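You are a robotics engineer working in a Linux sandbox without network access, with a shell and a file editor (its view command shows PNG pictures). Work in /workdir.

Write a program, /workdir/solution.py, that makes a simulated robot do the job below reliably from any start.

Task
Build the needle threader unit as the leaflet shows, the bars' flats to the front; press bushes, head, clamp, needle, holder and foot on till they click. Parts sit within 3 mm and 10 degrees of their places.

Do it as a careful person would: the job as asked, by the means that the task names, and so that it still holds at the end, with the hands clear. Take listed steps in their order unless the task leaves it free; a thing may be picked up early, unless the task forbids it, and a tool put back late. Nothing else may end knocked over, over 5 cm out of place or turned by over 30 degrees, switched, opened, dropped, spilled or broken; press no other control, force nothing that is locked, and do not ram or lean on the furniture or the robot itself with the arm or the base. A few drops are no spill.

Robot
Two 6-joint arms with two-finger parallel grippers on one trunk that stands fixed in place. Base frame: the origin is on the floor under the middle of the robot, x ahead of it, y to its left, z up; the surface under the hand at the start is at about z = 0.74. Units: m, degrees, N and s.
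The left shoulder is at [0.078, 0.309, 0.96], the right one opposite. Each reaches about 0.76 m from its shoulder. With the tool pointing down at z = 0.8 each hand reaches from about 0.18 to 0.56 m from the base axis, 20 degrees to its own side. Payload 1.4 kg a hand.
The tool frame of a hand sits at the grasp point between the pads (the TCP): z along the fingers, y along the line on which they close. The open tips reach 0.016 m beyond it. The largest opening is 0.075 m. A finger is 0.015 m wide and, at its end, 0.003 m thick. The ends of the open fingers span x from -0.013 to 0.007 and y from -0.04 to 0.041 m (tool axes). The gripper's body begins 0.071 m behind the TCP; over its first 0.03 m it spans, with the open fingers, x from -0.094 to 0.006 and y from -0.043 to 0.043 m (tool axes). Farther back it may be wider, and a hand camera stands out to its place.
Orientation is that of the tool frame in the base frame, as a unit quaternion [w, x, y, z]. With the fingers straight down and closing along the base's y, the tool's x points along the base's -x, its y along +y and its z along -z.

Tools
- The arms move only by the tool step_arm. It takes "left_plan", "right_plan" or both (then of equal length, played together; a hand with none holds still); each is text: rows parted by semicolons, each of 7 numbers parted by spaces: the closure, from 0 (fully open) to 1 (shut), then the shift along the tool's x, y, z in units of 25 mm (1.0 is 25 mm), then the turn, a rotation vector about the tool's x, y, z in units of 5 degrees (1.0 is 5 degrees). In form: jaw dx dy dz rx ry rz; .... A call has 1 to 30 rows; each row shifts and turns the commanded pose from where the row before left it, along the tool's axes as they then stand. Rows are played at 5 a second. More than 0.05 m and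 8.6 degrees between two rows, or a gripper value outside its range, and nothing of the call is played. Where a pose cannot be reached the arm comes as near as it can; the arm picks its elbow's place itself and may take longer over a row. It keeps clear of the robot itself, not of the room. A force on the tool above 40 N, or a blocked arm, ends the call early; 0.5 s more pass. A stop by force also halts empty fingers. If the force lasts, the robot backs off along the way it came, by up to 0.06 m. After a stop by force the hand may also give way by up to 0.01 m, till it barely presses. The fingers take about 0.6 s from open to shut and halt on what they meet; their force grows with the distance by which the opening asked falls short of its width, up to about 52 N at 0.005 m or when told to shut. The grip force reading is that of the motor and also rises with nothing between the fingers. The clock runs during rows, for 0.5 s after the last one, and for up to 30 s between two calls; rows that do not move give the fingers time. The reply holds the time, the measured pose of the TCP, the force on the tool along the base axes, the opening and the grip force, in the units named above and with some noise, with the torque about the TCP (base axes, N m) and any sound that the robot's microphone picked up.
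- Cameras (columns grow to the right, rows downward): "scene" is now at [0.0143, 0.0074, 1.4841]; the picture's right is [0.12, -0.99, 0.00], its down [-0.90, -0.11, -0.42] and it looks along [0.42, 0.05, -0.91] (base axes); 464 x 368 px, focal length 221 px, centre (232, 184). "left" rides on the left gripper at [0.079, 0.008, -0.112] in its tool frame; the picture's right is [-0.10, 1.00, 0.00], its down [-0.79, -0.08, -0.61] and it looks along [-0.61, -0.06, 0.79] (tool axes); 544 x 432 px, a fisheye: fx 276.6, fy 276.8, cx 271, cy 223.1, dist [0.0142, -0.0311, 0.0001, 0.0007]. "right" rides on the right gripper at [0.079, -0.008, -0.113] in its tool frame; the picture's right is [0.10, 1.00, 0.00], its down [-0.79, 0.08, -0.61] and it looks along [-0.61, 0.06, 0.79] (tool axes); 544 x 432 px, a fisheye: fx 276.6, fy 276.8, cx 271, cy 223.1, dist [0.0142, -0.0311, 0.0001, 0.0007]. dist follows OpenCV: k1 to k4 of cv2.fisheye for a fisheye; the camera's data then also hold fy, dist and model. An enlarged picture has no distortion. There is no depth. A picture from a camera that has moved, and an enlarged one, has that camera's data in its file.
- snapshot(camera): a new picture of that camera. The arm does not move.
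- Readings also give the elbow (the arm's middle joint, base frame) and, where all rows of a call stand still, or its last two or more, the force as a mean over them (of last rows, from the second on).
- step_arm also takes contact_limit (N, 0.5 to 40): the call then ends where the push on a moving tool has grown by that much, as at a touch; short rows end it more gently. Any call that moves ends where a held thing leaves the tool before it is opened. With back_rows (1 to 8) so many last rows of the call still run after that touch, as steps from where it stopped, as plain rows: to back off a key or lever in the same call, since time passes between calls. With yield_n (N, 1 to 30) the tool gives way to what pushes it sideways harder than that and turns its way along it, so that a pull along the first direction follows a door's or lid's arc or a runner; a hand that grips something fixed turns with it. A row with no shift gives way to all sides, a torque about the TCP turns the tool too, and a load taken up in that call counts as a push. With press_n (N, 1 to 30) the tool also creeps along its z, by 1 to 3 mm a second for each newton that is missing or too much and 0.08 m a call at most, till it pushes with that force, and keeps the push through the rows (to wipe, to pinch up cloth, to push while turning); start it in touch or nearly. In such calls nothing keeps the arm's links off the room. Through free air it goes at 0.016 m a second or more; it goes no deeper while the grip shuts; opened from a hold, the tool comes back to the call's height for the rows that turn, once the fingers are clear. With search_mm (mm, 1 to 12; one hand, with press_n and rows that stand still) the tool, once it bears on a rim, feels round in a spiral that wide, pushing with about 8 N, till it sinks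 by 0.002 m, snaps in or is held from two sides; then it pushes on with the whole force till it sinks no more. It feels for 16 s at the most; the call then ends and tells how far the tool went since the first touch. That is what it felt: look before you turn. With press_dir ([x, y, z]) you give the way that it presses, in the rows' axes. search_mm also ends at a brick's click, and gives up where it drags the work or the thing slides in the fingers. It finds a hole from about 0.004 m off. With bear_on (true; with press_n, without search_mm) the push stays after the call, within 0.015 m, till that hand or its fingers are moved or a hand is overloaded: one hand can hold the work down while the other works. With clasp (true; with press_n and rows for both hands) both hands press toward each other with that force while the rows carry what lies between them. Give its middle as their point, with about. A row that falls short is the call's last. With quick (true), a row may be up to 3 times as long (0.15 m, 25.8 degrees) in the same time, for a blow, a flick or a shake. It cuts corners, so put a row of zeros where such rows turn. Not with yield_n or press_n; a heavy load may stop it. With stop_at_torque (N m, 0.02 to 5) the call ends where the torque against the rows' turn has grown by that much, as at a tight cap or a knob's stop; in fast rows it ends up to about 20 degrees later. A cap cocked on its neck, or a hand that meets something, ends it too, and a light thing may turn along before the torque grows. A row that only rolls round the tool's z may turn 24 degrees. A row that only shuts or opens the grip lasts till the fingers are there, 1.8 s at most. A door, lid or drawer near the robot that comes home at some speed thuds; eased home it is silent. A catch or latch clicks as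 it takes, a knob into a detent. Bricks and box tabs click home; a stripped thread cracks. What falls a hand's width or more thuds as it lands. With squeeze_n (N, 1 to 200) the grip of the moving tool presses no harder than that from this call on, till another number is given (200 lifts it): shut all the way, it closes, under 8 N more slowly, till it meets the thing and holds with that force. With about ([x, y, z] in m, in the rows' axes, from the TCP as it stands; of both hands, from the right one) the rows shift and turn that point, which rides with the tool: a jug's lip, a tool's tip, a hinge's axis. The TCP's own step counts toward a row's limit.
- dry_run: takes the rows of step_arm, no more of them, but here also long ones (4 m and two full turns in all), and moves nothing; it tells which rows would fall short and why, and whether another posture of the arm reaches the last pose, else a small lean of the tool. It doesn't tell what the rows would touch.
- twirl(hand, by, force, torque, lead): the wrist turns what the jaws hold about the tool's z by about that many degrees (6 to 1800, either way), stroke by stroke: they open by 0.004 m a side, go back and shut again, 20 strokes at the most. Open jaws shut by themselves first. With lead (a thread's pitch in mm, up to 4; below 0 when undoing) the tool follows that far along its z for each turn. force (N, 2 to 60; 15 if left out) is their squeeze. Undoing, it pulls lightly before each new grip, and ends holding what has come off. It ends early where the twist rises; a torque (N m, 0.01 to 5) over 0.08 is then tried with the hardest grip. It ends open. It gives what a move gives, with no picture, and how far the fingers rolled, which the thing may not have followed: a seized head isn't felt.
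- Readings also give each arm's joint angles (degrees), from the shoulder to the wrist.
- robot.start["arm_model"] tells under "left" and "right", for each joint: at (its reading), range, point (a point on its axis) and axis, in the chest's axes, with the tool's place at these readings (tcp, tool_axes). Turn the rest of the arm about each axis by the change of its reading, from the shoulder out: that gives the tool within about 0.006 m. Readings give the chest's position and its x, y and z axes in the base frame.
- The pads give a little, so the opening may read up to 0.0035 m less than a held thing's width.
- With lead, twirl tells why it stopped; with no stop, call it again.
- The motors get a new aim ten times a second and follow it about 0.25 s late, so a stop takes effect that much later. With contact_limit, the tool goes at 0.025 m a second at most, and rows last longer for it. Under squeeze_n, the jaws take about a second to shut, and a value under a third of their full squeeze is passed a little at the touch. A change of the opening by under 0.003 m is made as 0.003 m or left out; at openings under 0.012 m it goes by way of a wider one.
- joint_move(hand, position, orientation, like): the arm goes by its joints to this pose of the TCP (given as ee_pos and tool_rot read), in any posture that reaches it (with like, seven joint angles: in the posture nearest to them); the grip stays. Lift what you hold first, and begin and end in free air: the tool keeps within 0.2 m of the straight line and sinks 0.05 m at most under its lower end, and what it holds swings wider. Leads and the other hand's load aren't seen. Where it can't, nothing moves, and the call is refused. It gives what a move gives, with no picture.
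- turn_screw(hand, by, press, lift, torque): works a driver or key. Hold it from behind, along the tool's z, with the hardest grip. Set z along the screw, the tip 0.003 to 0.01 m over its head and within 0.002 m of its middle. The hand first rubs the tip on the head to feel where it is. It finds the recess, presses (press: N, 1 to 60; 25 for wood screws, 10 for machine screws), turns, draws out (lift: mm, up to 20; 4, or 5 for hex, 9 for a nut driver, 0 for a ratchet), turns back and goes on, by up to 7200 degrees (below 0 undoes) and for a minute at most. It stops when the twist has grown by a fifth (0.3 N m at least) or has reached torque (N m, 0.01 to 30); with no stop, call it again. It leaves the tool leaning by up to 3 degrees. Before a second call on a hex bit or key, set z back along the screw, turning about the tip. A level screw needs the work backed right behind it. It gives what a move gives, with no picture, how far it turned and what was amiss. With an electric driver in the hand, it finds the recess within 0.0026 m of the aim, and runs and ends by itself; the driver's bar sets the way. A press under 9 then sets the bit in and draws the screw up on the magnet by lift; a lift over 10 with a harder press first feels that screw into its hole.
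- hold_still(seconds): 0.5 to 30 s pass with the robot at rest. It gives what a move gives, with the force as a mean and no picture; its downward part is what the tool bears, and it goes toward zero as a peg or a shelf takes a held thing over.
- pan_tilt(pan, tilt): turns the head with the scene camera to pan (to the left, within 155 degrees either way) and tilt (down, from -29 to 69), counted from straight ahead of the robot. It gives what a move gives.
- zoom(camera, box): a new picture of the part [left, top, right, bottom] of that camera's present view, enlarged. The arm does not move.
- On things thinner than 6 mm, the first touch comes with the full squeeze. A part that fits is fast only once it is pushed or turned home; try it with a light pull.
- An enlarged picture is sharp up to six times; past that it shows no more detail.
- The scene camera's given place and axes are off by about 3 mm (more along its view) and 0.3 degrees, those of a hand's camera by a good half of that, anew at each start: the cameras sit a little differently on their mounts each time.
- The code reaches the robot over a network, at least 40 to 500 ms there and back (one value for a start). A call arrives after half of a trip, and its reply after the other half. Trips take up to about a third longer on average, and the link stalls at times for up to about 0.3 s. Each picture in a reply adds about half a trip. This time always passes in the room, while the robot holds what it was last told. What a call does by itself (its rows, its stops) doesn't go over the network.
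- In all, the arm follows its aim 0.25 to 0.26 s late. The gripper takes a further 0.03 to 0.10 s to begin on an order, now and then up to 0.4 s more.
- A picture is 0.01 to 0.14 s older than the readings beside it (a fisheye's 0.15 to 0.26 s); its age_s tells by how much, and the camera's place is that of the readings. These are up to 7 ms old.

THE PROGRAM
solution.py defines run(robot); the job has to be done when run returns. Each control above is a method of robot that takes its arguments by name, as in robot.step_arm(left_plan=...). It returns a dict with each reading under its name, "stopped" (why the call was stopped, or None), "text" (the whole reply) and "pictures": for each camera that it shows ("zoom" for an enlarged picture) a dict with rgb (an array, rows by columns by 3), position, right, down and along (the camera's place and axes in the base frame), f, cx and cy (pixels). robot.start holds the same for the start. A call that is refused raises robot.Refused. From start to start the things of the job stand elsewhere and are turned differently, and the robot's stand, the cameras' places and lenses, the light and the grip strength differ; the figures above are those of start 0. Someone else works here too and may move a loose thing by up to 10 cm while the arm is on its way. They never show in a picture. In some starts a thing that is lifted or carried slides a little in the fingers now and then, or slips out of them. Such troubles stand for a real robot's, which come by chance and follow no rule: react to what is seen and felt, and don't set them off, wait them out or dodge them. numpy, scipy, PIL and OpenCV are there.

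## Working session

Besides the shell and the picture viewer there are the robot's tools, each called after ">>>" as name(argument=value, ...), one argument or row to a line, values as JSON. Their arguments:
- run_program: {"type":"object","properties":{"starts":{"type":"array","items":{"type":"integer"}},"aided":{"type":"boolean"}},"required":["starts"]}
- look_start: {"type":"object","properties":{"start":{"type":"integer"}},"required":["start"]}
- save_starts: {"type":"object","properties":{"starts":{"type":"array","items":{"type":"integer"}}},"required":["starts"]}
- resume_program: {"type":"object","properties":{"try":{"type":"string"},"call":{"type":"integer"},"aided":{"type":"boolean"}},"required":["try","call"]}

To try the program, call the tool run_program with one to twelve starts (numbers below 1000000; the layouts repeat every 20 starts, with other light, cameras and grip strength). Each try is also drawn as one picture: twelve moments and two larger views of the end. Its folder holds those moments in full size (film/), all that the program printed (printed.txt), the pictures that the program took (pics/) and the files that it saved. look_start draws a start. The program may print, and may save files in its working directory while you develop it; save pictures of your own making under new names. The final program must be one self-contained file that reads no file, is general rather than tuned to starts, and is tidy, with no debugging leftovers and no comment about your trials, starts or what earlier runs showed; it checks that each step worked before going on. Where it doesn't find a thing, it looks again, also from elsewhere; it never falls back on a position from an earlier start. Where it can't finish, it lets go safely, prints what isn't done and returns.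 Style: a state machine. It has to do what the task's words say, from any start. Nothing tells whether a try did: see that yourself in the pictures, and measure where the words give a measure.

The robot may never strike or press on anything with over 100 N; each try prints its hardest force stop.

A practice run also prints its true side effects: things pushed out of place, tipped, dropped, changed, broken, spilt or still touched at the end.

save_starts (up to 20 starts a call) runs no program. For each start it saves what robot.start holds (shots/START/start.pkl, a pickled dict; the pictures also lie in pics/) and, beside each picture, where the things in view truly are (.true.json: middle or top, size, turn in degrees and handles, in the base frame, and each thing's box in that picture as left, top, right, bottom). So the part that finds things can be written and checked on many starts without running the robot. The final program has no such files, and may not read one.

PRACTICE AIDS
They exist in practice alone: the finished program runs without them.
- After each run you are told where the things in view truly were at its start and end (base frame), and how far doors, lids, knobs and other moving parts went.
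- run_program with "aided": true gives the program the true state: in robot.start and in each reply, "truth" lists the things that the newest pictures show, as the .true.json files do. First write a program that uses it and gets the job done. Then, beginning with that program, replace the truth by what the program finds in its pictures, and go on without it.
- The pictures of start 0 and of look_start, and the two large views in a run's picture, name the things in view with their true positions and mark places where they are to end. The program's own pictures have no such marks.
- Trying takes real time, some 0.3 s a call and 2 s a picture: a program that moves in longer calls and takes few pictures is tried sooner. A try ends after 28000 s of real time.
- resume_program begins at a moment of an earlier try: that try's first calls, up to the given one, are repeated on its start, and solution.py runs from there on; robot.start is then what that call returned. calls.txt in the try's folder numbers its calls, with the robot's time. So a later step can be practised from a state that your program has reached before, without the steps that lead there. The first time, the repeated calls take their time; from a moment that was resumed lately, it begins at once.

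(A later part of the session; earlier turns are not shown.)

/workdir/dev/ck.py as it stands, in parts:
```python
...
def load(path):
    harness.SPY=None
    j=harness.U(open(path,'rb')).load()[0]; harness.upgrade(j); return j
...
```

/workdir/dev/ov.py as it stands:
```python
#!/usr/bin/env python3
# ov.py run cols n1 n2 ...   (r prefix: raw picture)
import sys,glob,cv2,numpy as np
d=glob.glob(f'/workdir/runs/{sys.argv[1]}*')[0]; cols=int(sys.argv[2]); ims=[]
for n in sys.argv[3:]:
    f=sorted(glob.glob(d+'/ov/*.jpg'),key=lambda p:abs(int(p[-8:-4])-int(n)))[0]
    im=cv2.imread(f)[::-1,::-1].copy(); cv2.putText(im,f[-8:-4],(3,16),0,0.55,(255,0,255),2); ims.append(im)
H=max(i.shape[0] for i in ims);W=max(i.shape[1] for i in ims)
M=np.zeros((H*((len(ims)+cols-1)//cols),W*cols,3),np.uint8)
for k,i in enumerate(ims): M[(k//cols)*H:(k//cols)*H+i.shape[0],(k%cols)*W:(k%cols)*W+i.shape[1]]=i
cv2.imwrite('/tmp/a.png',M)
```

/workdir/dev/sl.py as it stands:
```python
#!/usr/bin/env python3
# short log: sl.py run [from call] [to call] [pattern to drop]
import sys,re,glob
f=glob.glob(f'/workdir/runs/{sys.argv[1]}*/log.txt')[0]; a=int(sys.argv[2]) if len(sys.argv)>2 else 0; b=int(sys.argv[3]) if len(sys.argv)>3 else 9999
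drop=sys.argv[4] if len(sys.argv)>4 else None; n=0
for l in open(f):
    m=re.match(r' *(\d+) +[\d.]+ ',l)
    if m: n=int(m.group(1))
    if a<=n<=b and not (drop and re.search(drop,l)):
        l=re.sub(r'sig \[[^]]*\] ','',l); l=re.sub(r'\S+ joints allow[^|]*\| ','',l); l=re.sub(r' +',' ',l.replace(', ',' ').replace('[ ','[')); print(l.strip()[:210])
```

>>> run_program(
  starts=[200,202,203,204,206,207,208,213,215,217,218,219],
  aided=true,
)

```text
start 200: the program ran to its end; ended at 1520 s after 856 calls; force stops 0; side effects: none; picture: runs/031_start200/film.png
truly, at the start (base frame, m): threader shaft middle [0.42, 0.14, 0.812], turned -90.0 degrees; needle bar middle [0.421, -0.13, 0.818], turned -90.0 degrees; presser bar middle [0.421, -0.195, 0.835], turned -90.0 degrees; oil ring middle [0.35, -0.13, 0.764], turned -90.0 degrees; presser spring middle [0.35, -0.195, 0.778], turned -90.0 degrees; presser collar middle [0.35, -0.26, 0.765], turned -90.0 degrees; return spring middle [0.42, 0.205, 0.772], turned -90.0 degrees; threader lever middle [0.35, 0.155, 0.766], turned -90.0 degrees; stop collar middle [0.35, 0.23, 0.765], turned -90.0 degrees; bronze bush middle [0.452, -0.088, 0.761], turned 123.0 degrees; bronze bush middle [0.453, 0.095, 0.761], turned -6.0 degrees; threader head middle [0.295, 0.136, 0.767], turned -90.0 degrees; needle clamp middle [0.29, -0.136, 0.77], turned -90.0 degrees; machine needle middle [0.23, -0.13, 0.772], turned -90.0 degrees; foot holder middle [0.288, -0.195, 0.771], turned -90.0 degrees; zigzag foot middle [0.285, -0.26, 0.765], turned -90.0 degrees
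truly, at the end (base frame, m): threader shaft middle [0.343, 0.021, 0.838], turned -90.0 degrees; needle bar middle [0.349, -0.007, 0.844], turned -91.0 degrees; presser bar middle [0.368, -0.007, 0.861], turned -91.0 degrees; oil ring middle [0.348, -0.007, 0.86], turned -104.0 degrees; presser spring middle [0.367, -0.007, 0.874], turned -90.0 degrees; presser collar middle [0.367, -0.007, 0.895], turned -45.0 degrees; return spring middle [0.342, 0.021, 0.86], turned -163.0 degrees; threader lever middle [0.342, 0.036, 0.876], turned -90.0 degrees; stop collar middle [0.342, 0.022, 0.883], turned -116.0 degrees; bronze bush middle [0.367, -0.007, 0.848], turned 134.0 degrees; bronze bush middle [0.348, -0.007, 0.848], turned 6.0 degrees; threader head middle [0.347, 0.018, 0.893], turned -89.0 degrees; needle clamp middle [0.349, -0.013, 0.91], turned -89.0 degrees; machine needle middle [0.348, -0.007, 0.931], turned -90.0 degrees; foot holder middle [0.364, -0.007, 0.944], turned -91.0 degrees; zigzag foot middle [0.353, -0.007, 0.952], turned -89.0 degrees
All parts are fitted.

start 202: the program ran to its end; ended at 322 s after 166 calls; force stops 0; side effects: none; picture: runs/031_start202/film.png
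truly, at the start (base frame, m): threader shaft middle [0.52, 0.19, 0.812], turned -90.0 degrees; needle bar middle [0.521, -0.08, 0.818], turned -90.0 degrees; presser bar middle [0.521, -0.145, 0.835], turned -90.0 degrees; oil ring middle [0.45, -0.08, 0.764], turned -90.0 degrees; presser spring middle [0.45, -0.145, 0.778], turned -90.0 degrees; presser collar middle [0.45, -0.21, 0.765], turned -90.0 degrees; threader lever middle [0.45, 0.205, 0.766], turned -90.0 degrees; stop collar middle [0.45, 0.28, 0.765], turned -90.0 degrees; bronze bush middle [0.379, 0.267, 0.761], turned -52.0 degrees; threader head middle [0.394, 0.186, 0.767], turned -90.0 degrees; needle clamp middle [0.39, -0.086, 0.77], turned -90.0 degrees; foot holder middle [0.388, -0.145, 0.771], turned -90.0 degrees; zigzag foot middle [0.385, -0.21, 0.765], turned -90.0 degrees
truly, at the end (base frame, m): threader shaft middle [0.52, 0.19, 0.812], turned -90.0 degrees; needle bar middle [0.521, -0.08, 0.818], turned -90.0 degrees; presser bar middle [0.521, -0.145, 0.835], turned -90.0 degrees; oil ring middle [0.45, -0.08, 0.764], turned -90.0 degrees; presser spring middle [0.45, -0.145, 0.778], turned -90.0 degrees; presser collar middle [0.45, -0.21, 0.765], turned -90.0 degrees; return spring middle [0.52, 0.255, 0.772], turned -90.0 degrees; threader lever middle [0.45, 0.205, 0.766], turned -90.0 degrees; stop collar middle [0.45, 0.28, 0.765], turned -90.0 degrees; bronze bush middle [0.574, 0.284, 0.761], turned 59.0 degrees; bronze bush middle [0.467, 0.043, 0.849], turned -77.0 degrees; threader head middle [0.394, 0.186, 0.767], turned -90.0 degrees; needle clamp middle [0.39, -0.086, 0.77], turned -90.0 degrees; foot holder middle [0.388, -0.145, 0.771], turned -90.0 degrees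; zigzag foot middle [0.385, -0.21, 0.765], turned -90.0 degrees
Not done: front bush, presser bar, needle bar, shaft, presser spring, return spring, oil ring, lever, presser collar, stop collar, head, clamp, needle, holder, foot

start 203: the program ran to its end; ended at 1437 s after 841 calls; force stops 0; side effects: none; picture: runs/031_start203/film.png
truly, at the start (base frame, m): threader shaft middle [0.42, 0.09, 0.812], turned -90.0 degrees; needle bar middle [0.421, -0.18, 0.818], turned -90.0 degrees; presser bar middle [0.421, -0.245, 0.835], turned -90.0 degrees; oil ring middle [0.35, -0.18, 0.764], turned -90.0 degrees; presser spring middle [0.35, -0.245, 0.778], turned -90.0 degrees; presser collar middle [0.35, -0.31, 0.765], turned -90.0 degrees; return spring middle [0.42, 0.155, 0.772], turned -90.0 degrees; threader lever middle [0.35, 0.105, 0.766], turned -90.0 degrees; stop collar middle [0.35, 0.18, 0.765], turned -90.0 degrees; bronze bush middle [0.418, 0.056, 0.761], turned -30.0 degrees; bronze bush middle [0.458, 0.168, 0.761], turned -81.0 degrees; threader head middle [0.295, 0.086, 0.767], turned -90.0 degrees; needle clamp middle [0.29, -0.186, 0.77], turned -90.0 degrees; foot holder middle [0.288, -0.245, 0.771], turned -90.0 degrees; zigzag foot middle [0.285, -0.31, 0.765], turned -90.0 degrees; head frame middle [0.35, -0.045, 0.818], turned -90.0 degrees
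truly, at the end (base frame, m): threader shaft middle [0.343, -0.029, 0.838], turned -90.0 degrees; needle bar middle [0.349, -0.057, 0.844], turned -86.0 degrees; presser bar middle [0.367, -0.057, 0.861], turned -90.0 degrees; oil ring middle [0.348, -0.057, 0.86], turned -119.0 degrees; presser spring middle [0.367, -0.057, 0.874], turned -75.0 degrees; presser collar middle [0.367, -0.057, 0.895], turned -46.0 degrees; return spring middle [0.342, -0.029, 0.86], turned -112.0 degrees; threader lever middle [0.342, -0.014, 0.876], turned -91.0 degrees; stop collar middle [0.342, -0.028, 0.883], turned -121.0 degrees; bronze bush middle [0.367, -0.057, 0.848], turned 97.0 degrees; bronze bush middle [0.348, -0.057, 0.848], turned -83.0 degrees; threader head middle [0.347, -0.032, 0.893], turned -90.0 degrees; needle clamp middle [0.348, -0.063, 0.91], turned -90.0 degrees; machine needle middle [0.348, -0.057, 0.931], turned -89.0 degrees; foot holder middle [0.364, -0.057, 0.944], turned -90.0 degrees; zigzag foot middle [0.352, -0.057, 0.952], turned -93.0 degrees
All parts are fitted.

start 204: the program ran to its end; ended at 2516 s after 1509 calls; force stops 0; side effects: none; picture: runs/031_start204/film.png
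truly, at the start (base frame, m): threader shaft middle [0.57, 0.24, 0.812], turned -90.0 degrees; needle bar middle [0.571, -0.03, 0.818], turned -90.0 degrees; presser bar middle [0.571, -0.095, 0.835], turned -90.0 degrees; oil ring middle [0.5, -0.03, 0.764], turned -90.0 degrees; presser spring middle [0.5, -0.095, 0.778], turned -90.0 degrees; presser collar middle [0.5, -0.16, 0.765], turned -90.0 degrees; threader lever middle [0.5, 0.255, 0.766], turned -90.0 degrees; stop collar middle [0.5, 0.33, 0.765], turned -90.0 degrees; bronze bush middle [0.55, 0.357, 0.761], turned -161.0 degrees; bronze bush middle [0.403, 0.009, 0.761], turned -150.0 degrees; threader head middle [0.445, 0.236, 0.767], turned -90.0 degrees; needle clamp middle [0.44, -0.036, 0.77], turned -90.0 degrees; foot holder middle [0.438, -0.095, 0.771], turned -90.0 degrees; zigzag foot middle [0.435, -0.16, 0.765], turned -90.0 degrees; head frame middle [0.5, 0.105, 0.818], turned -90.0 degrees; threader parts board middle [0.475, 0.105, 0.758], turned -90.0 degrees
truly, at the end (base frame, m): foot holder middle [0.438, -0.095, 0.771], turned -90.0 degrees; zigzag foot middle [0.435, -0.16, 0.765], turned -90.0 degrees
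Not done: needle, holder, foot

start 206: the program ran to its end; ended at 1684 s after 947 calls; force stops 0; side effects: none; picture: runs/031_start206/film.png
truly, at the start (base frame, m): threader shaft middle [0.47, 0.24, 0.812], turned -90.0 degrees; needle bar middle [0.471, -0.03, 0.818], turned -90.0 degrees; presser bar middle [0.471, -0.095, 0.835], turned -90.0 degrees; oil ring middle [0.4, -0.03, 0.764], turned -90.0 degrees; presser spring middle [0.4, -0.095, 0.778], turned -90.0 degrees; presser collar middle [0.4, -0.16, 0.765], turned -90.0 degrees; threader lever middle [0.4, 0.255, 0.766], turned -90.0 degrees; stop collar middle [0.4, 0.33, 0.765], turned -90.0 degrees; bronze bush middle [0.37, -0.024, 0.761], turned -160.0 degrees; bronze bush middle [0.534, 0.333, 0.747], turned 63.0 degrees; threader head middle [0.345, 0.236, 0.767], turned -90.0 degrees; needle clamp middle [0.34, -0.036, 0.77], turned -90.0 degrees; foot holder middle [0.338, -0.095, 0.771], turned -90.0 degrees; zigzag foot middle [0.335, -0.16, 0.765], turned -90.0 degrees
truly, at the end (base frame, m): threader shaft middle [0.392, 0.121, 0.838], turned -89.0 degrees; needle bar middle [0.399, 0.093, 0.844], turned -90.0 degrees; presser bar middle [0.417, 0.093, 0.861], turned -89.0 degrees; oil ring middle [0.398, 0.093, 0.861], turned -45.0 degrees; presser spring middle [0.417, 0.093, 0.874], turned -30.0 degrees; presser collar middle [0.417, 0.093, 0.895], turned 8.0 degrees; return spring middle [0.392, 0.121, 0.86], turned 178.0 degrees; threader lever middle [0.392, 0.136, 0.875], turned -91.0 degrees; stop collar middle [0.392, 0.121, 0.883], turned -141.0 degrees; bronze bush middle [0.417, 0.093, 0.848], turned -148.0 degrees; bronze bush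 middle [0.398, 0.093, 0.849], turned 25.0 degrees; threader head middle [0.397, 0.118, 0.893], turned -87.0 degrees; needle clamp middle [0.398, 0.086, 0.91], turned -90.0 degrees; machine needle middle [0.398, 0.093, 0.931], turned -87.0 degrees; foot holder middle [0.414, 0.093, 0.944], turned -90.0 degrees; zigzag foot middle [0.402, 0.093, 0.952], turned -90.0 degrees
All parts are fitted.

start 207: the program ran to its end; ended at 1189 s after 641 calls; force stops 0; side effects: none; picture: runs/031_start207/film.png
truly, at the start (base frame, m): threader shaft middle [0.52, 0.14, 0.812], turned -90.0 degrees; needle bar middle [0.521, -0.13, 0.818], turned -90.0 degrees; presser bar middle [0.521, -0.195, 0.835], turned -90.0 degrees; oil ring middle [0.45, -0.13, 0.764], turned -90.0 degrees; presser spring middle [0.45, -0.195, 0.778], turned -90.0 degrees; presser collar middle [0.45, -0.26, 0.765], turned -90.0 degrees; return spring middle [0.52, 0.205, 0.772], turned -90.0 degrees; threader lever middle [0.45, 0.155, 0.766], turned -90.0 degrees; stop collar middle [0.45, 0.23, 0.765], turned -90.0 degrees; bronze bush middle [0.306, 0.222, 0.761], turned -97.0 degrees; bronze bush middle [0.289, 0.058, 0.761], turned 149.0 degrees; threader head middle [0.394, 0.136, 0.767], turned -90.0 degrees; needle clamp middle [0.39, -0.136, 0.77], turned -90.0 degrees; foot holder middle [0.388, -0.195, 0.771], turned -90.0 degrees; zigzag foot middle [0.385, -0.26, 0.765], turned -90.0 degrees; head frame middle [0.45, 0.005, 0.818], turned -90.0 degrees
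truly, at the end (base frame, m): threader shaft middle [0.442, 0.021, 0.838], turned -90.0 degrees; needle bar middle [0.449, -0.007, 0.844], turned -90.0 degrees; presser bar middle [0.468, -0.007, 0.861], turned -91.0 degrees; oil ring middle [0.448, -0.007, 0.861], turned -102.0 degrees; presser spring middle [0.467, -0.007, 0.874], turned -105.0 degrees; presser collar middle [0.467, -0.007, 0.895], turned -48.0 degrees; return spring middle [0.442, 0.022, 0.86], turned -166.0 degrees; threader lever middle [0.442, 0.036, 0.876], turned -92.0 degrees; stop collar middle [0.441, 0.022, 0.883], turned -143.0 degrees; bronze bush middle [0.448, -0.007, 0.849], turned -62.0 degrees; bronze bush middle [0.467, -0.007, 0.848], turned 115.0 degrees; threader head middle [0.446, 0.018, 0.893], turned -89.0 degrees; needle clamp middle [0.448, -0.013, 0.91], turned -90.0 degrees; machine needle middle [0.448, -0.007, 0.931], turned -86.0 degrees; foot holder middle [0.465, -0.006, 0.944], turned -90.0 degrees; zigzag foot middle [0.454, -0.006, 0.953], turned -90.0 degrees
All parts are fitted.

start 208: the program ran to its end; ended at 1601 s after 977 calls; force stops 0; side effects: none; picture: runs/031_start208/film.png
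truly, at the start (base frame, m): threader shaft middle [0.57, 0.14, 0.812], turned -90.0 degrees; needle bar middle [0.571, -0.13, 0.818], turned -90.0 degrees; presser bar middle [0.571, -0.195, 0.835], turned -90.0 degrees; oil ring middle [0.5, -0.13, 0.764], turned -90.0 degrees; presser spring middle [0.5, -0.195, 0.778], turned -90.0 degrees; presser collar middle [0.5, -0.26, 0.765], turned -90.0 degrees; return spring middle [0.57, 0.205, 0.772], turned -90.0 degrees; threader lever middle [0.5, 0.155, 0.766], turned -90.0 degrees; bronze bush middle [0.635, 0.248, 0.748], turned 91.0 degrees; bronze bush middle [0.394, 0.079, 0.761], turned -95.0 degrees; threader head middle [0.445, 0.136, 0.767], turned -90.0 degrees; needle clamp middle [0.44, -0.136, 0.77], turned -90.0 degrees; foot holder middle [0.438, -0.195, 0.771], turned -90.0 degrees; zigzag foot middle [0.435, -0.26, 0.765], turned -90.0 degrees; head frame middle [0.5, 0.005, 0.818], turned -90.0 degrees; threader parts board middle [0.475, 0.005, 0.758], turned -90.0 degrees
truly, at the end (base frame, m): threader shaft middle [0.493, 0.021, 0.838], turned -90.0 degrees; needle bar middle [0.499, -0.007, 0.844], turned -90.0 degrees; presser bar middle [0.518, -0.007, 0.861], turned -91.0 degrees; oil ring middle [0.499, -0.007, 0.862], turned -88.0 degrees; presser spring middle [0.517, -0.007, 0.875], turned -105.0 degrees; presser collar middle [0.517, -0.007, 0.896], turned -74.0 degrees; return spring middle [0.492, 0.021, 0.86], turned -165.0 degrees; threader lever middle [0.493, 0.036, 0.876], turned -92.0 degrees; stop collar middle [0.492, 0.022, 0.883], turned -144.0 degrees; bronze bush middle [0.499, -0.007, 0.85], turned 70.0 degrees; bronze bush middle [0.518, -0.007, 0.85],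 turned -175.0 degrees; threader head middle [0.497, 0.018, 0.893], turned -89.0 degrees; needle clamp middle [0.499, -0.014, 0.91], turned -90.0 degrees; machine needle middle [0.499, -0.007, 0.931], turned -85.0 degrees; foot holder middle [0.515, -0.007, 0.944], turned -90.0 degrees; zigzag foot middle [0.504, -0.007, 0.953], turned -90.0 degrees
the push on the rear bush ended: stopped in row 4 (right hand): the arm was blocked; the commanded pose is now the measured one
the push on the rear bush ended: stopped in row 4 (right hand): the arm was blocked; the commanded pose is now the measured one
the push on the rear bush ended: stopped in row 4 (right hand): the arm was blocked; the commanded pose is now the measured one
the push on the rear bush ended: stopped in row 4 (right hand): the arm was blocked; the commanded pose is now the measured one
the push on the rear bush ended: stopped in row 4 (right hand): the arm was blocked; the commanded pose is now the measured one
the push on the front bush ended: stopped in row 3 (left hand): the arm was blocked (hand on something outside); the commanded pose is now the measured one
the push on the front bush ended: stopped in row 3 (right hand): the arm was blocked (hand on something outside); the commanded pose is now the measured one
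the push on the front bush ended: stopped in row 4 (right hand): the arm was blocked (hand on something outside); the commanded pose is now the measured one
the push on the front bush ended: stopped in row 4 (right hand): the arm was blocked (hand on something outside); the commanded pose is now the measured one
the push on the front bush ended: stopped in row 4 (right hand): the arm was blocked; the commanded pose is now the measured one
the push on the foot ended: stopped in row 3 (right hand): the arm was blocked; the commanded pose is now the measured one
In place, but not heard to click: rear bush, front bush
All parts are fitted.

start 213: the program ran to its end; ended at 1675 s after 869 calls; force stops 0; side effects: none; picture: runs/031_start213/film.png
truly, at the start (base frame, m): threader shaft middle [0.42, 0.24, 0.812], turned -90.0 degrees; needle bar middle [0.421, -0.03, 0.818], turned -90.0 degrees; presser bar middle [0.421, -0.095, 0.835], turned -90.0 degrees; oil ring middle [0.35, -0.03, 0.764], turned -90.0 degrees; presser spring middle [0.35, -0.095, 0.778], turned -90.0 degrees; presser collar middle [0.35, -0.16, 0.765], turned -90.0 degrees; return spring middle [0.42, 0.305, 0.772], turned -90.0 degrees; threader lever middle [0.35, 0.255, 0.766], turned -90.0 degrees; stop collar middle [0.35, 0.33, 0.765], turned -90.0 degrees; bronze bush middle [0.507, 0.235, 0.748], turned -146.0 degrees; bronze bush middle [0.409, 0.003, 0.761], turned -22.0 degrees; threader head middle [0.295, 0.236, 0.767], turned -90.0 degrees; needle clamp middle [0.29, -0.036, 0.77], turned -90.0 degrees; foot holder middle [0.288, -0.095, 0.771], turned -90.0 degrees; zigzag foot middle [0.285, -0.16, 0.765], turned -90.0 degrees; head frame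 middle [0.35, 0.105, 0.818], turned -90.0 degrees
truly, at the end (base frame, m): threader shaft middle [0.343, 0.121, 0.838], turned -89.0 degrees; needle bar middle [0.349, 0.093, 0.844], turned -90.0 degrees; presser bar middle [0.367, 0.093, 0.861], turned -89.0 degrees; oil ring middle [0.348, 0.093, 0.861], turned -45.0 degrees; presser spring middle [0.367, 0.093, 0.874], turned -45.0 degrees; presser collar middle [0.367, 0.093, 0.895], turned -60.0 degrees; return spring middle [0.342, 0.121, 0.86], turned -180.0 degrees; threader lever middle [0.342, 0.136, 0.876], turned -92.0 degrees; stop collar middle [0.342, 0.121, 0.883], turned -132.0 degrees; bronze bush middle [0.348, 0.093, 0.849], turned -146.0 degrees; bronze bush middle [0.367, 0.093, 0.849], turned -102.0 degrees; threader head middle [0.347, 0.118, 0.893], turned -88.0 degrees; needle clamp middle [0.348, 0.086, 0.91], turned -90.0 degrees; machine needle middle [0.348, 0.093, 0.931], turned -91.0 degrees; foot holder middle [0.364, 0.093, 0.944], turned -89.0 degrees; zigzag foot middle [0.353, 0.093, 0.953], turned -89.0 degrees
carry was cut short: there is no free way
All parts are fitted.

start 215: the program ran to its end; ended at 1354 s after 740 calls; force stops 0; side effects: none; picture: runs/031_start215/film.png
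truly, at the start (base frame, m): threader shaft middle [0.42, 0.14, 0.812], turned -90.0 degrees; needle bar middle [0.421, -0.13, 0.818], turned -90.0 degrees; presser bar middle [0.421, -0.195, 0.835], turned -90.0 degrees; oil ring middle [0.35, -0.13, 0.764], turned -90.0 degrees; presser spring middle [0.35, -0.195, 0.778], turned -90.0 degrees; presser collar middle [0.35, -0.26, 0.765], turned -90.0 degrees; return spring middle [0.42, 0.205, 0.772], turned -90.0 degrees; threader lever middle [0.35, 0.155, 0.766], turned -90.0 degrees; stop collar middle [0.35, 0.23, 0.765], turned -90.0 degrees; bronze bush middle [0.486, -0.071, 0.748], turned 15.0 degrees; bronze bush middle [0.367, -0.095, 0.761], turned 57.0 degrees; threader head middle [0.295, 0.136, 0.767], turned -90.0 degrees; needle clamp middle [0.29, -0.136, 0.77], turned -90.0 degrees; foot holder middle [0.288, -0.195, 0.771], turned -90.0 degrees; zigzag foot middle [0.285, -0.26, 0.765], turned -90.0 degrees; head frame middle [0.35, 0.005, 0.818], turned -90.0 degrees
truly, at the end (base frame, m): threader shaft middle [0.343, 0.022, 0.838], turned -91.0 degrees; needle bar middle [0.349, -0.006, 0.844], turned -90.0 degrees; presser bar middle [0.368, -0.006, 0.861], turned -89.0 degrees; oil ring middle [0.349, -0.007, 0.86], turned -119.0 degrees; presser spring middle [0.368, -0.007, 0.874], turned -105.0 degrees; presser collar middle [0.368, -0.007, 0.895], turned -60.0 degrees; return spring middle [0.343, 0.021, 0.86], turned -164.0 degrees; threader lever middle [0.343, 0.036, 0.876], turned -91.0 degrees; stop collar middle [0.343, 0.022, 0.883], turned -141.0 degrees; bronze bush middle [0.349, -0.007, 0.848], turned 25.0 degrees; bronze bush middle [0.368, -0.007, 0.849], turned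 61.0 degrees; threader head middle [0.347, 0.018, 0.893], turned -90.0 degrees; needle clamp middle [0.349, -0.013, 0.91], turned -89.0 degrees; machine needle middle [0.349, -0.006, 0.931], turned -90.0 degrees; foot holder middle [0.365, -0.006, 0.944], turned -89.0 degrees; zigzag foot middle [0.354, -0.006, 0.953], turned -91.0 degrees
All parts are fitted.

start 217: the program ran to its end; ended at 385 s after 219 calls; force stops 0; side effects: none; picture: runs/031_start217/film.png
truly, at the start (base frame, m): threader shaft middle [0.42, 0.09, 0.812], turned -90.0 degrees; needle bar middle [0.421, -0.18, 0.818], turned -90.0 degrees; presser bar middle [0.421, -0.245, 0.835], turned -90.0 degrees; oil ring middle [0.35, -0.18, 0.764], turned -90.0 degrees; presser spring middle [0.35, -0.245, 0.778], turned -90.0 degrees; presser collar middle [0.35, -0.31, 0.765], turned -90.0 degrees; return spring middle [0.42, 0.155, 0.772], turned -90.0 degrees; threader lever middle [0.35, 0.105, 0.766], turned -90.0 degrees; stop collar middle [0.35, 0.18, 0.765], turned -90.0 degrees; bronze bush middle [0.399, 0.119, 0.761], turned 164.0 degrees; bronze bush middle [0.21, -0.044, 0.761], turned 79.0 degrees; threader head middle [0.295, 0.086, 0.767], turned -90.0 degrees; needle clamp middle [0.29, -0.186, 0.77], turned -90.0 degrees; foot holder middle [0.288, -0.245, 0.771], turned -90.0 degrees; zigzag foot middle [0.285, -0.31, 0.765], turned -90.0 degrees; head frame middle [0.35, -0.045, 0.818], turned -90.0 degrees
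truly, at the end (base frame, m): needle bar middle [0.421, -0.18, 0.818], turned -90.0 degrees; presser bar middle [0.421, -0.245, 0.835], turned -90.0 degrees; oil ring middle [0.35, -0.18, 0.764], turned -90.0 degrees; presser spring middle [0.35, -0.245, 0.778], turned -90.0 degrees; presser collar middle [0.35, -0.31, 0.765], turned -90.0 degrees; return spring middle [0.42, 0.155, 0.772], turned -90.0 degrees; threader lever middle [0.35, 0.105, 0.766], turned -90.0 degrees; stop collar middle [0.35, 0.18, 0.765], turned -90.0 degrees; bronze bush middle [0.367, -0.057, 0.849], turned 98.0 degrees; bronze bush middle [0.233, 0.008, 0.761], turned 155.0 degrees; needle clamp middle [0.29, -0.186, 0.77], turned -90.0 degrees; machine needle middle [0.23, -0.18, 0.772], turned -90.0 degrees; foot holder middle [0.288, -0.245, 0.771], turned -90.0 degrees; zigzag foot middle [0.285, -0.31, 0.765], turned -90.0 degrees
identify was cut short: the pictures do not show the bench where it should be
identify was cut short: the pictures do not show the bench where it should be
identify was cut short: the pictures do not show the bench where it should be
identify was cut short: the pictures do not show the bench where it should be
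Not done: front bush, presser bar, needle bar, shaft, presser spring, return spring, oil ring, lever, presser collar, stop collar, head, clamp, needle, holder, foot

start 218: the program ran to its end; ended at 1421 s after 792 calls; force stops 0; side effects: none; picture: runs/031_start218/film.png
truly, at the start (base frame, m): threader shaft middle [0.57, 0.24, 0.812], turned -90.0 degrees; needle bar middle [0.571, -0.03, 0.818], turned -90.0 degrees; presser bar middle [0.571, -0.095, 0.835], turned -90.0 degrees; oil ring middle [0.5, -0.03, 0.764], turned -90.0 degrees; presser spring middle [0.5, -0.095, 0.778], turned -90.0 degrees; presser collar middle [0.5, -0.16, 0.765], turned -90.0 degrees; return spring middle [0.57, 0.305, 0.772], turned -90.0 degrees; threader lever middle [0.5, 0.255, 0.766], turned -90.0 degrees; stop collar middle [0.5, 0.33, 0.765], turned -90.0 degrees; bronze bush middle [0.58, 0.019, 0.761], turned -111.0 degrees; bronze bush middle [0.328, 0.066, 0.761], turned -56.0 degrees; threader head middle [0.445, 0.236, 0.767], turned -90.0 degrees; needle clamp middle [0.44, -0.036, 0.77], turned -90.0 degrees; foot holder middle [0.438, -0.095, 0.771], turned -90.0 degrees; zigzag foot middle [0.435, -0.16, 0.765], turned -90.0 degrees; head frame middle [0.5, 0.105, 0.818], turned -90.0 degrees
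truly, at the end (base frame, m): threader shaft middle [0.492, 0.121, 0.838], turned -90.0 degrees; needle bar middle [0.499, 0.093, 0.844], turned -90.0 degrees; presser bar middle [0.517, 0.093, 0.861], turned -90.0 degrees; oil ring middle [0.498, 0.093, 0.861], turned -58.0 degrees; presser spring middle [0.517, 0.093, 0.874], turned -44.0 degrees; return spring middle [0.492, 0.121, 0.86], turned -178.0 degrees; threader lever middle [0.492, 0.136, 0.876], turned -90.0 degrees; stop collar middle [0.492, 0.122, 0.883], turned -137.0 degrees; bronze bush middle [0.498, 0.093, 0.849], turned -92.0 degrees; bronze bush middle [0.517, 0.093, 0.849], turned -22.0 degrees; threader head middle [0.496, 0.118, 0.893], turned -90.0 degrees; needle clamp middle [0.498, 0.087, 0.91], turned -90.0 degrees; machine needle middle [0.498, 0.093, 0.931], turned -94.0 degrees; foot holder middle [0.514, 0.093, 0.944], turned -90.0 degrees; zigzag foot middle [0.503, 0.093, 0.953], turned -89.0 degrees
grasp was cut short: the pictures do not show the bench where it should be
carry was cut short: stopped in row 10 (left hand): the held thing left the tool; the commanded pose is now the measured one
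the push on the foot ended: stopped in row 3 (left hand): the arm was blocked; the commanded pose is now the measured one
All parts are fitted.

start 219: the program ran to its end; ended at 1201 s after 696 calls; force stops 0; side effects: none; picture: runs/031_start219/film.png
truly, at the start (base frame, m): threader shaft middle [0.57, 0.29, 0.812], turned -90.0 degrees; needle bar middle [0.571, 0.02, 0.818], turned -90.0 degrees; presser bar middle [0.571, -0.045, 0.835], turned -90.0 degrees; oil ring middle [0.5, 0.02, 0.764], turned -90.0 degrees; presser spring middle [0.5, -0.045, 0.778], turned -90.0 degrees; presser collar middle [0.5, -0.11, 0.765], turned -90.0 degrees; return spring middle [0.57, 0.355, 0.772], turned -90.0 degrees; threader lever middle [0.5, 0.305, 0.766], turned -90.0 degrees; stop collar middle [0.5, 0.38, 0.765], turned -90.0 degrees; bronze bush middle [0.617, 0.342, 0.761], turned -171.0 degrees; bronze bush middle [0.347, 0.312, 0.761], turned -14.0 degrees; threader head middle [0.444, 0.286, 0.767], turned -90.0 degrees; needle clamp middle [0.44, 0.014, 0.77], turned -90.0 degrees; foot holder middle [0.438, -0.045, 0.771], turned -90.0 degrees; zigzag foot middle [0.435, -0.11, 0.765], turned -90.0 degrees; head frame middle [0.5, 0.155, 0.818], turned -90.0 degrees
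truly, at the end (base frame, m): threader shaft middle [0.492, 0.171, 0.838], turned -91.0 degrees; needle bar middle [0.498, 0.143, 0.844], turned -91.0 degrees; presser bar middle [0.517, 0.143, 0.861], turned -89.0 degrees; oil ring middle [0.498, 0.143, 0.861], turned -63.0 degrees; presser spring middle [0.517, 0.143, 0.874], turned -45.0 degrees; presser collar middle [0.517, 0.143, 0.895], turned -14.0 degrees; return spring middle [0.492, 0.171, 0.86], turned 179.0 degrees; threader lever middle [0.492, 0.186, 0.876], turned -92.0 degrees; stop collar middle [0.492, 0.171, 0.883], turned -137.0 degrees; bronze bush middle [0.517, 0.143, 0.849], turned -158.0 degrees; bronze bush middle [0.498, 0.143, 0.849], turned -26.0 degrees; threader head middle [0.496, 0.168, 0.893], turned -89.0 degrees; needle clamp middle [0.498, 0.137, 0.91], turned -91.0 degrees; machine needle middle [0.498, 0.143, 0.931], turned -94.0 degrees; foot holder middle [0.514, 0.143, 0.944], turned -89.0 degrees; zigzag foot middle [0.503, 0.143, 0.952], turned -92.0 degrees
All parts are fitted.
```

```bash
cd /workdir; python3 dev/summ.py 031 short
```

```text
031_start200 calls 856 real 2208
   173 needle bar   r16>16/40  c30 n4  <pop> <snap>
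   557 clamp        r0>0/8  c70 n15  w w w back_off@587 w w w back_off@605 <snap>
   627 needle       r90>90/20  c83 n54  <snap>
   750 foot         r0>26/0 r26>0/25 r0>0/30  c104 n29  rel@830 <snap> rel@851
031_start202 calls 166 real 358
    76 front bush   l0>-15/25 l90>-34/32 r2>30/8 r2>41/44 r88>30/28  c90 n0  miss_part@81 search@81 miss_part@95 search@95 miss_part@109 search@109 miss_part@124 search@124 miss_part@140 search@140 miss_part@157 search@157
031_start203 calls 841 real 2234
    91 front bush   l-15>-15/25 r15>15/16 r15>15/16  c107 n21  w w w rel@166 rel@195 <snap>
   641 needle       r90>90/20  c82 n51  <snap>
   778 foot         r0>0/12 r0>0/16  c62 n12  <snap> rel@837
031_start204 calls 1509 real 4170
   138 presser bar  l-32>-32/50 l-16>-16/50  c826 n559  w w w w w back_off@242 w w w back_off@323 w w w back_off@372 w w w back_off@436 w w w w w back_off@522 w w w back_off@593 w w w back_off@669 w w w w back_off@746 w w w w back_off@823 w w w w back_off@900 
  1195 presser coll r15>28/40 l-62>-30/35  c74 n23  rel@1266
  1409 needle       l-32>-32/30 l-32>-32/30 r93>78/44 l3>-77/16 l4>-77/16 l91>-77/32 r87>78/44  c100 n9  search@1434 miss_part@1439 search@1439 miss_part@1455 search@1455 miss_part@1471 search@1471 miss_part@1492 search@1492 miss_part@1507 search@1507
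031_start206 calls 947 real 2641
    73 front bush   l-5>-16/44 l18>30/4 l-1>-86/28 l-86>-16/44 l-23>-15/20 l-15>-15/16 l-15>-15/20  c216 n69  miss_part@79 search@79 rel@204 rel@238 <snap> <pop> rel@261 rel@286 <snap>
   618 head         l-90>-90/30  c87 n36  w w w back_off@669 w w w <snap>
   744 needle       l-90>-90/25  c82 n52  <snap>
   876 foot         l0>0/30 l0>0/20  c70 n20  <snap> rel@943
031_start207 calls 641 real 1732
    27 rear bush    r61>30/25  c48 n7  low@41 <snap>
   156 needle bar   r16>16/40  c31 n4  <pop> <snap>
031_start208 calls 977 real 2436
    27 rear bush    r45>30/35 r30>30/35 r30>30/35 r30>30/35 r30>30/35  c173 n26  w w w back_off@66 w rel@114 rel@135 w w w rel@175 rel@197
   200 front bush   l0>-30/35 r30>30/35 r30>30/35 r30>30/35 r30>30/35  c188 n33  w w w rel@263 rel@288 w w w back_off@325 w w w back_off@341 rel@363 rel@385
   916 foot         r0>0/45 r0>0/45  c59 n10  <snap> rel@972
031_start213 calls 869 real 2290
   100 front bush   l-60>-92/32 l-92>-92/32 l-92>-92/32 l-63>-15/16  c120 n34  T:there is no free way recover@117 back_off@118 rel@174 <snap> rel@217
   568 head         l-90>-90/30  c61 n17  w w w back_off@604 w w w <snap>
   665 needle       l-90>-90/20  c83 n52  <snap>
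   793 foot         r0>35/0 l35>0/16  c75 n21  <snap> rel@865
031_start215 calls 740 real 2095
   152 needle bar   r16>16/40  c102 n21  w w w back_off@188 w w w back_off@208 w w w back_off@230
   326 return sprin l-15>-90/35  c30 n4  <pop> <snap>
   462 stop collar  l-15>-60/25 l-75>-75/25  c44 n6  rel@503
   586 needle       r90>90/20  c77 n47  <snap>
031_start217 calls 219 real 486
    27 rear bush    r136>0/40 l-31>-90/35  c66 n7  miss_part@41 w w <snap>
    93 front bush   r54>-43/32 l-123>30/28 l1>-79/20 l1>-79/20 l1>-79/20 l1>-79/20  c126 n0  miss_part@101 search@101 miss_part@125 search@125 miss_part@140 search@140 miss_part@157 search@157 low@177 low@178 low@180 low@181 low@182 low@183 T:the pictures do n
031_start218 calls 792 real 1961
    28 rear bush    l-45>-30/30 l-29>-30/30 l-61>-30/30  c102 n19  T:the pictures do not show the bench where i recover@54 <thud> T:stopped in row 10 (left hand): the held th recover@77 w <snap>
   130 front bush   l-4>15/40  c61 n16  w w w back_off@169 w w w <snap>
   446 presser coll r15>29/40 l-61>-30/35  c70 n17  rel@513
   717 foot         l0>0/50 l0>0/40  c73 n21  <snap> rel@787
031_start219 calls 696 real 1770
   641 foot         l0>0/35 l0>0/30  c53 n7  <snap> rel@691
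```

```bash
cd /workdir; python3 dev/sl.py 031_start202 15 30 'nudge|# real|alt' | cut -c1-170 | tail -8;  python3 dev/sl.py 031_start202 76 112 'nudge|# real|alt' | cut -c1-170; python3 dev/ov.py 031_start202 3 80 81 95
```

```text
15 24.0 fit W all 0.58/2059 left [3.3 1.6 -1.1 0.5 0.1 -0.0]
19 33.5 fit Z all 0.37/461 camera [0.6 0.5 0.7 0.3 -0.5 -0.1]
22 37.7 fit Z all 0.32/589 camera [-0.2 -0.1 -0.1 -0.1 0.0 0.0]
24 45.3 fit W all 0.58/2295 right [2.7 -10.1 -7.5 -0.9 2.5 -0.1]
26 49.8 fit W all 0.60/2128 right [-0.6 0.4 0.4 0.7 0.1 -0.2]
27 57.1 CHOOSE
27 57.1 SEARCH rear bush
76 149.1 fit Z all 0.59/1260 part 0.73/149 left [-0.3 0.2 -0.2 -0.0 -0.0 -0.1] rear bush [-0.1 -0.0 0.1 -0.0 -0.0 0.8]
76 149.1 CHOOSE rear bush
76 149.1 PLAN front bush
76 149.1 APPROACH front bush left (0 25) (-15 25) at [583. 283. 747.]
80 161.3 fit W all 0.47/779 left [2.1 2.6 -0.3 0.1 0.2 -0.1]
80 161.3 MOVED front bush [-9.5 -4.8 12.6] yaw 149/-0 tilt 0/0 [574. 284. 761.]
80 161.3 IDENTIFY front bush
81 161.3 fit Z all 0.44/418 left [-0.3 -0.5 0.6 0.1 0.2 -0.0]
81 161.3 true front bush [-9.5 -4.8 12.6] yaw 149/-0 tilt 0/0
81 161.3 MISS_PART front bush
81 161.3 SEARCH front bush
90 171.1 PLAN front bush
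90 171.1 APPROACH front bush left (90 4) (-34 32) at [264. 350. 752.]
94 188.7 fit W all 0.53/257 left [0.7 -0.9 0.6 0.3 -0.3 -0.0]
94 188.7 MOVED front bush [301.9 -71.8 13.7] yaw 149/-58 tilt 0/74 [574. 284. 761.]
94 188.7 IDENTIFY front bush
95 188.7 MISS_PART front bush
95 188.7 SEARCH front bush
104 196.8 PLAN front bush
104 196.8 APPROACH front bush right (2 4) (30 8) at [259. -103. 766.]
108 215.4 fit W all 0.49/1119 right [-1.9 -4.4 -1.3 0.0 -0.1 0.3]
108 215.4 MOVED front bush [199.4 139.6 88.5] yaw 13/-55 tilt 0/74 [467. 43. 849.]
108 215.4 IDENTIFY front bush
109 215.4 fit Z all 0.42/237 right [0.1 0.1 0.4 -0.0 -0.0 -0.0]
109 215.4 true front bush [199.4 139.6 88.5] yaw 13/-55 tilt 0/74
109 215.4 MISS_PART front bush
109 215.4 SEARCH front bush
```

View /tmp/a.png

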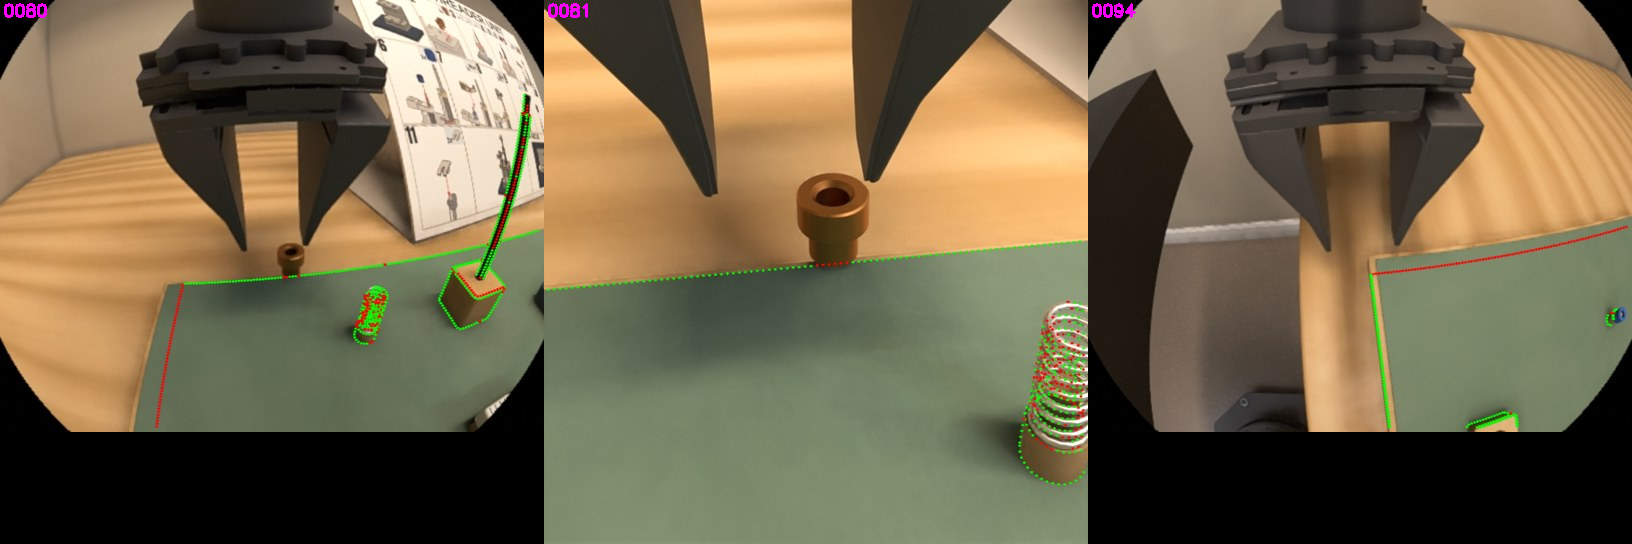

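```bash
cd /workdir; python3 - <<'E'
import json,glob
for no in range(20):
    th=json.load(open(f'shots/{no}/pics/000_scene.true.json'))['things']
    sh=[t for t in th if t['name']=='threader shaft'][0]
    for t in th:
        if 'board' in t['name'] or ('leaf' in t['name'] and no<3): print(no,{k:v for k,v in t.items() if k in('name','centre','size','yaw','foot_top_z')},[round(a-b,3) for a,b in zip(t['centre'],[sh['centre'][0]-.07,sh['centre'][1]-.135])])
E
python3 dev/sl.py 031_start217 27 48 'nudge|# real|alt' | cut -c1-150;  python3 dev/sl.py 031_start217 93 180 'nudge|# real|alt|PLAN|true|IDENT' | cut -c1-150; python3 dev/ov.py 031_start217 3 41 100 176
```

```text
27 51.1 CHOOSE
27 51.1 SEARCH rear bush
35 52.4 PLAN rear bush
35 52.4 APPROACH rear bush right (136 40) (0 40) at [206. -41. 755.]
40 76.2 fit W all 0.59/1003 right [2.8 0.5 -1.7 1.3 -1.3 0.1]
40 76.2 IDENTIFY rear bush
41 76.2 fit Z all 0.90/115 right [-0.5 -0.6 -1.0 -0.0 -0.3 0.1]
41 76.2 MISS_PART rear bush
41 76.2 SEARCH rear bush
93 174.3 fit Z all 0.55/1583 part 0.80/132 left [-1.2 -1.0 1.0 0.1 -0.1 0.1] rear bush [-0.1 0.1 0.2 -0.2 -0.3 0.0]
93 174.3 CHOOSE rear bush
93 174.3 APPROACH front bush right (54 4) (-43 32) at [223. 18. 760.]
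100 199.7 fit W all 0.60/1323 right [0.2 -0.9 4.0 0.2 -0.1 -0.1]
101 199.7 fit Z all 0.83/110 right [0.0 -0.5 0.5 0.0 0.0 0.0]
101 199.7 MISS_PART front bush
101 199.7 SEARCH front bush
113 222.8 fit W all 0.54/2169 left [1.0 -0.4 -0.7 -0.2 0.0 0.2]
120 228.8 fit W all 0.58/2047 left [0.1 -0.9 -0.1 0.1 -0.0 0.1]
125 228.8 MISS_PART front bush
125 228.8 SEARCH front bush
134 242.4 APPROACH front bush left (-123 45) (30 28) at [225. 6. 760.]
139 265.4 fit W all 0.55/2095 left [2.7 0.8 -1.8 -0.0 -0.1 -0.1]
140 265.4 fit Z all 0.43/591 left [0.1 0.1 0.0 0.1 0.0 -0.1]
140 265.4 MISS_PART front bush
140 265.4 SEARCH front bush
152 290.6 fit W all 0.55/2174 left [0.2 0.3 0.6 -0.1 -0.0 0.0]
157 290.6 MISS_PART front bush
157 290.6 SEARCH front bush
168 314.9 fit W all 0.55/2174 left [0.3 -0.6 -0.1 0.0 0.0 0.1]
173 314.9 APPROACH front bush left (1 18) (-79 20) at [164. 79. 747.]
177 330.6 fit W all 0.29/864 left [-3.9 1.6 0.9 -0.0 -0.3 -0.3]
177 330.6 MOVED front bush [73.4 -68.6 14.5] yaw 245/113 tilt 90/80 [233. 8. 761.]
178 330.6 fit Z all 0.01/182 left [0.2 -0.0 0.1 -0.0 0.0 0.0]
179 330.6 fit W all 0.30/874 left [-0.0 0.2 0.2 -0.0 -0.1 0.0]
180 330.6 fit Z all 0.00/180 left [0.2 -0.0 0.0 -0.0 0.0 0.0]
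```

View /tmp/a.png

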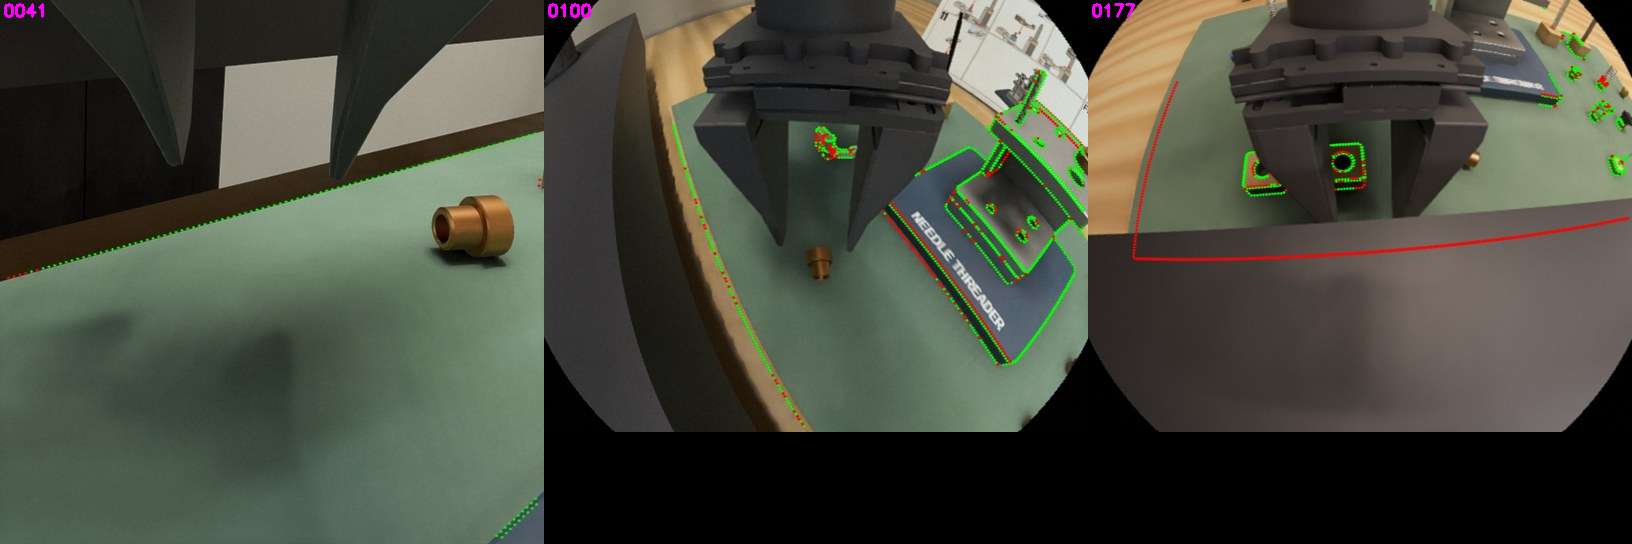

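```bash
cd /workdir; ls runs/031_start217/pics | sed -n 18,44p | tr '\n' ' '; cat runs/031_start217/pics/$(ls runs/031_start217/pics | grep zoom.json | sed -n 8p) | cut -c1-500; ls runs/031_start217/ck | head -8 | tr '\n' ' '; sed -n 26,36p runs/031_start217/calls.txt; cat dev/ck.py | head -30
```

```text
017_left.png 022_zoom.json 022_zoom.png 026_zoom.json 026_zoom.png 029_right.json 029_right.png 031_right.json 031_right.png 035_scene.json 035_scene.png 036_zoom.json 036_zoom.png 037_zoom.json 037_zoom.png 038_zoom.json 038_zoom.png 039_zoom.json 039_zoom.png 040_zoom.json 040_zoom.png 041_zoom.json 041_zoom.png 049_right.json 049_right.png 050_zoom.json 050_zoom.png {"position": [0.0148, -0.0073, 1.4846], "right": [-0.1195, -0.9928, 0.0], "down": [-0.8961, 0.1079, -0.4305], "along": [0.4274, -0.0515, -0.9026], "f": 829.4, "cx": 485.1, "cy": 36.4, "age_s": 0.031}
0027_choose_.pkl 0027_search_rear_bush.pkl 0035_plan_rear_bush.pkl 0041_search_rear_bush.pkl 0051_plan_rear_bush.pkl 0057_grasp_rear_bush.pkl 0068_carry_rear_bush.pkl 0072_align_rear_bush.pkl 26 45.6 s snapshot
27 51.1 s step_arm
28 52.4 s pan_tilt
29 52.7 s snapshot
30 53.0 s zoom
31 53.4 s zoom
32 53.7 s zoom
33 54.1 s zoom
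34 54.5 s zoom
35 54.8 s zoom
36 61.5 s joint_move
import sys; sys.path.insert(0,'/workdir/dev')
import ld, harness
from ld import *
def load(path):
    harness.SPY=None
    j=harness.U(open(path,'rb')).load()[0]; harness.upgrade(j); return j
def worst(sp,h,T,op,held=None):
    pieces=[('f',f.shape,T@pose((0,s*op/2,0))) for f,s in zip(h.fingers,(1,-1))]+[('palm',h.tool.shape,T)]+([('held',held.shape,T@held.local)] if held else [])
    return min((round(float(bd.shape.gap(s,bk@pl,40))-(5 if n=='palm' else 0),1),n,bd.name) for n,s,pl in pieces for bd,bk in zip(sp.bodies,sp.frames))
```

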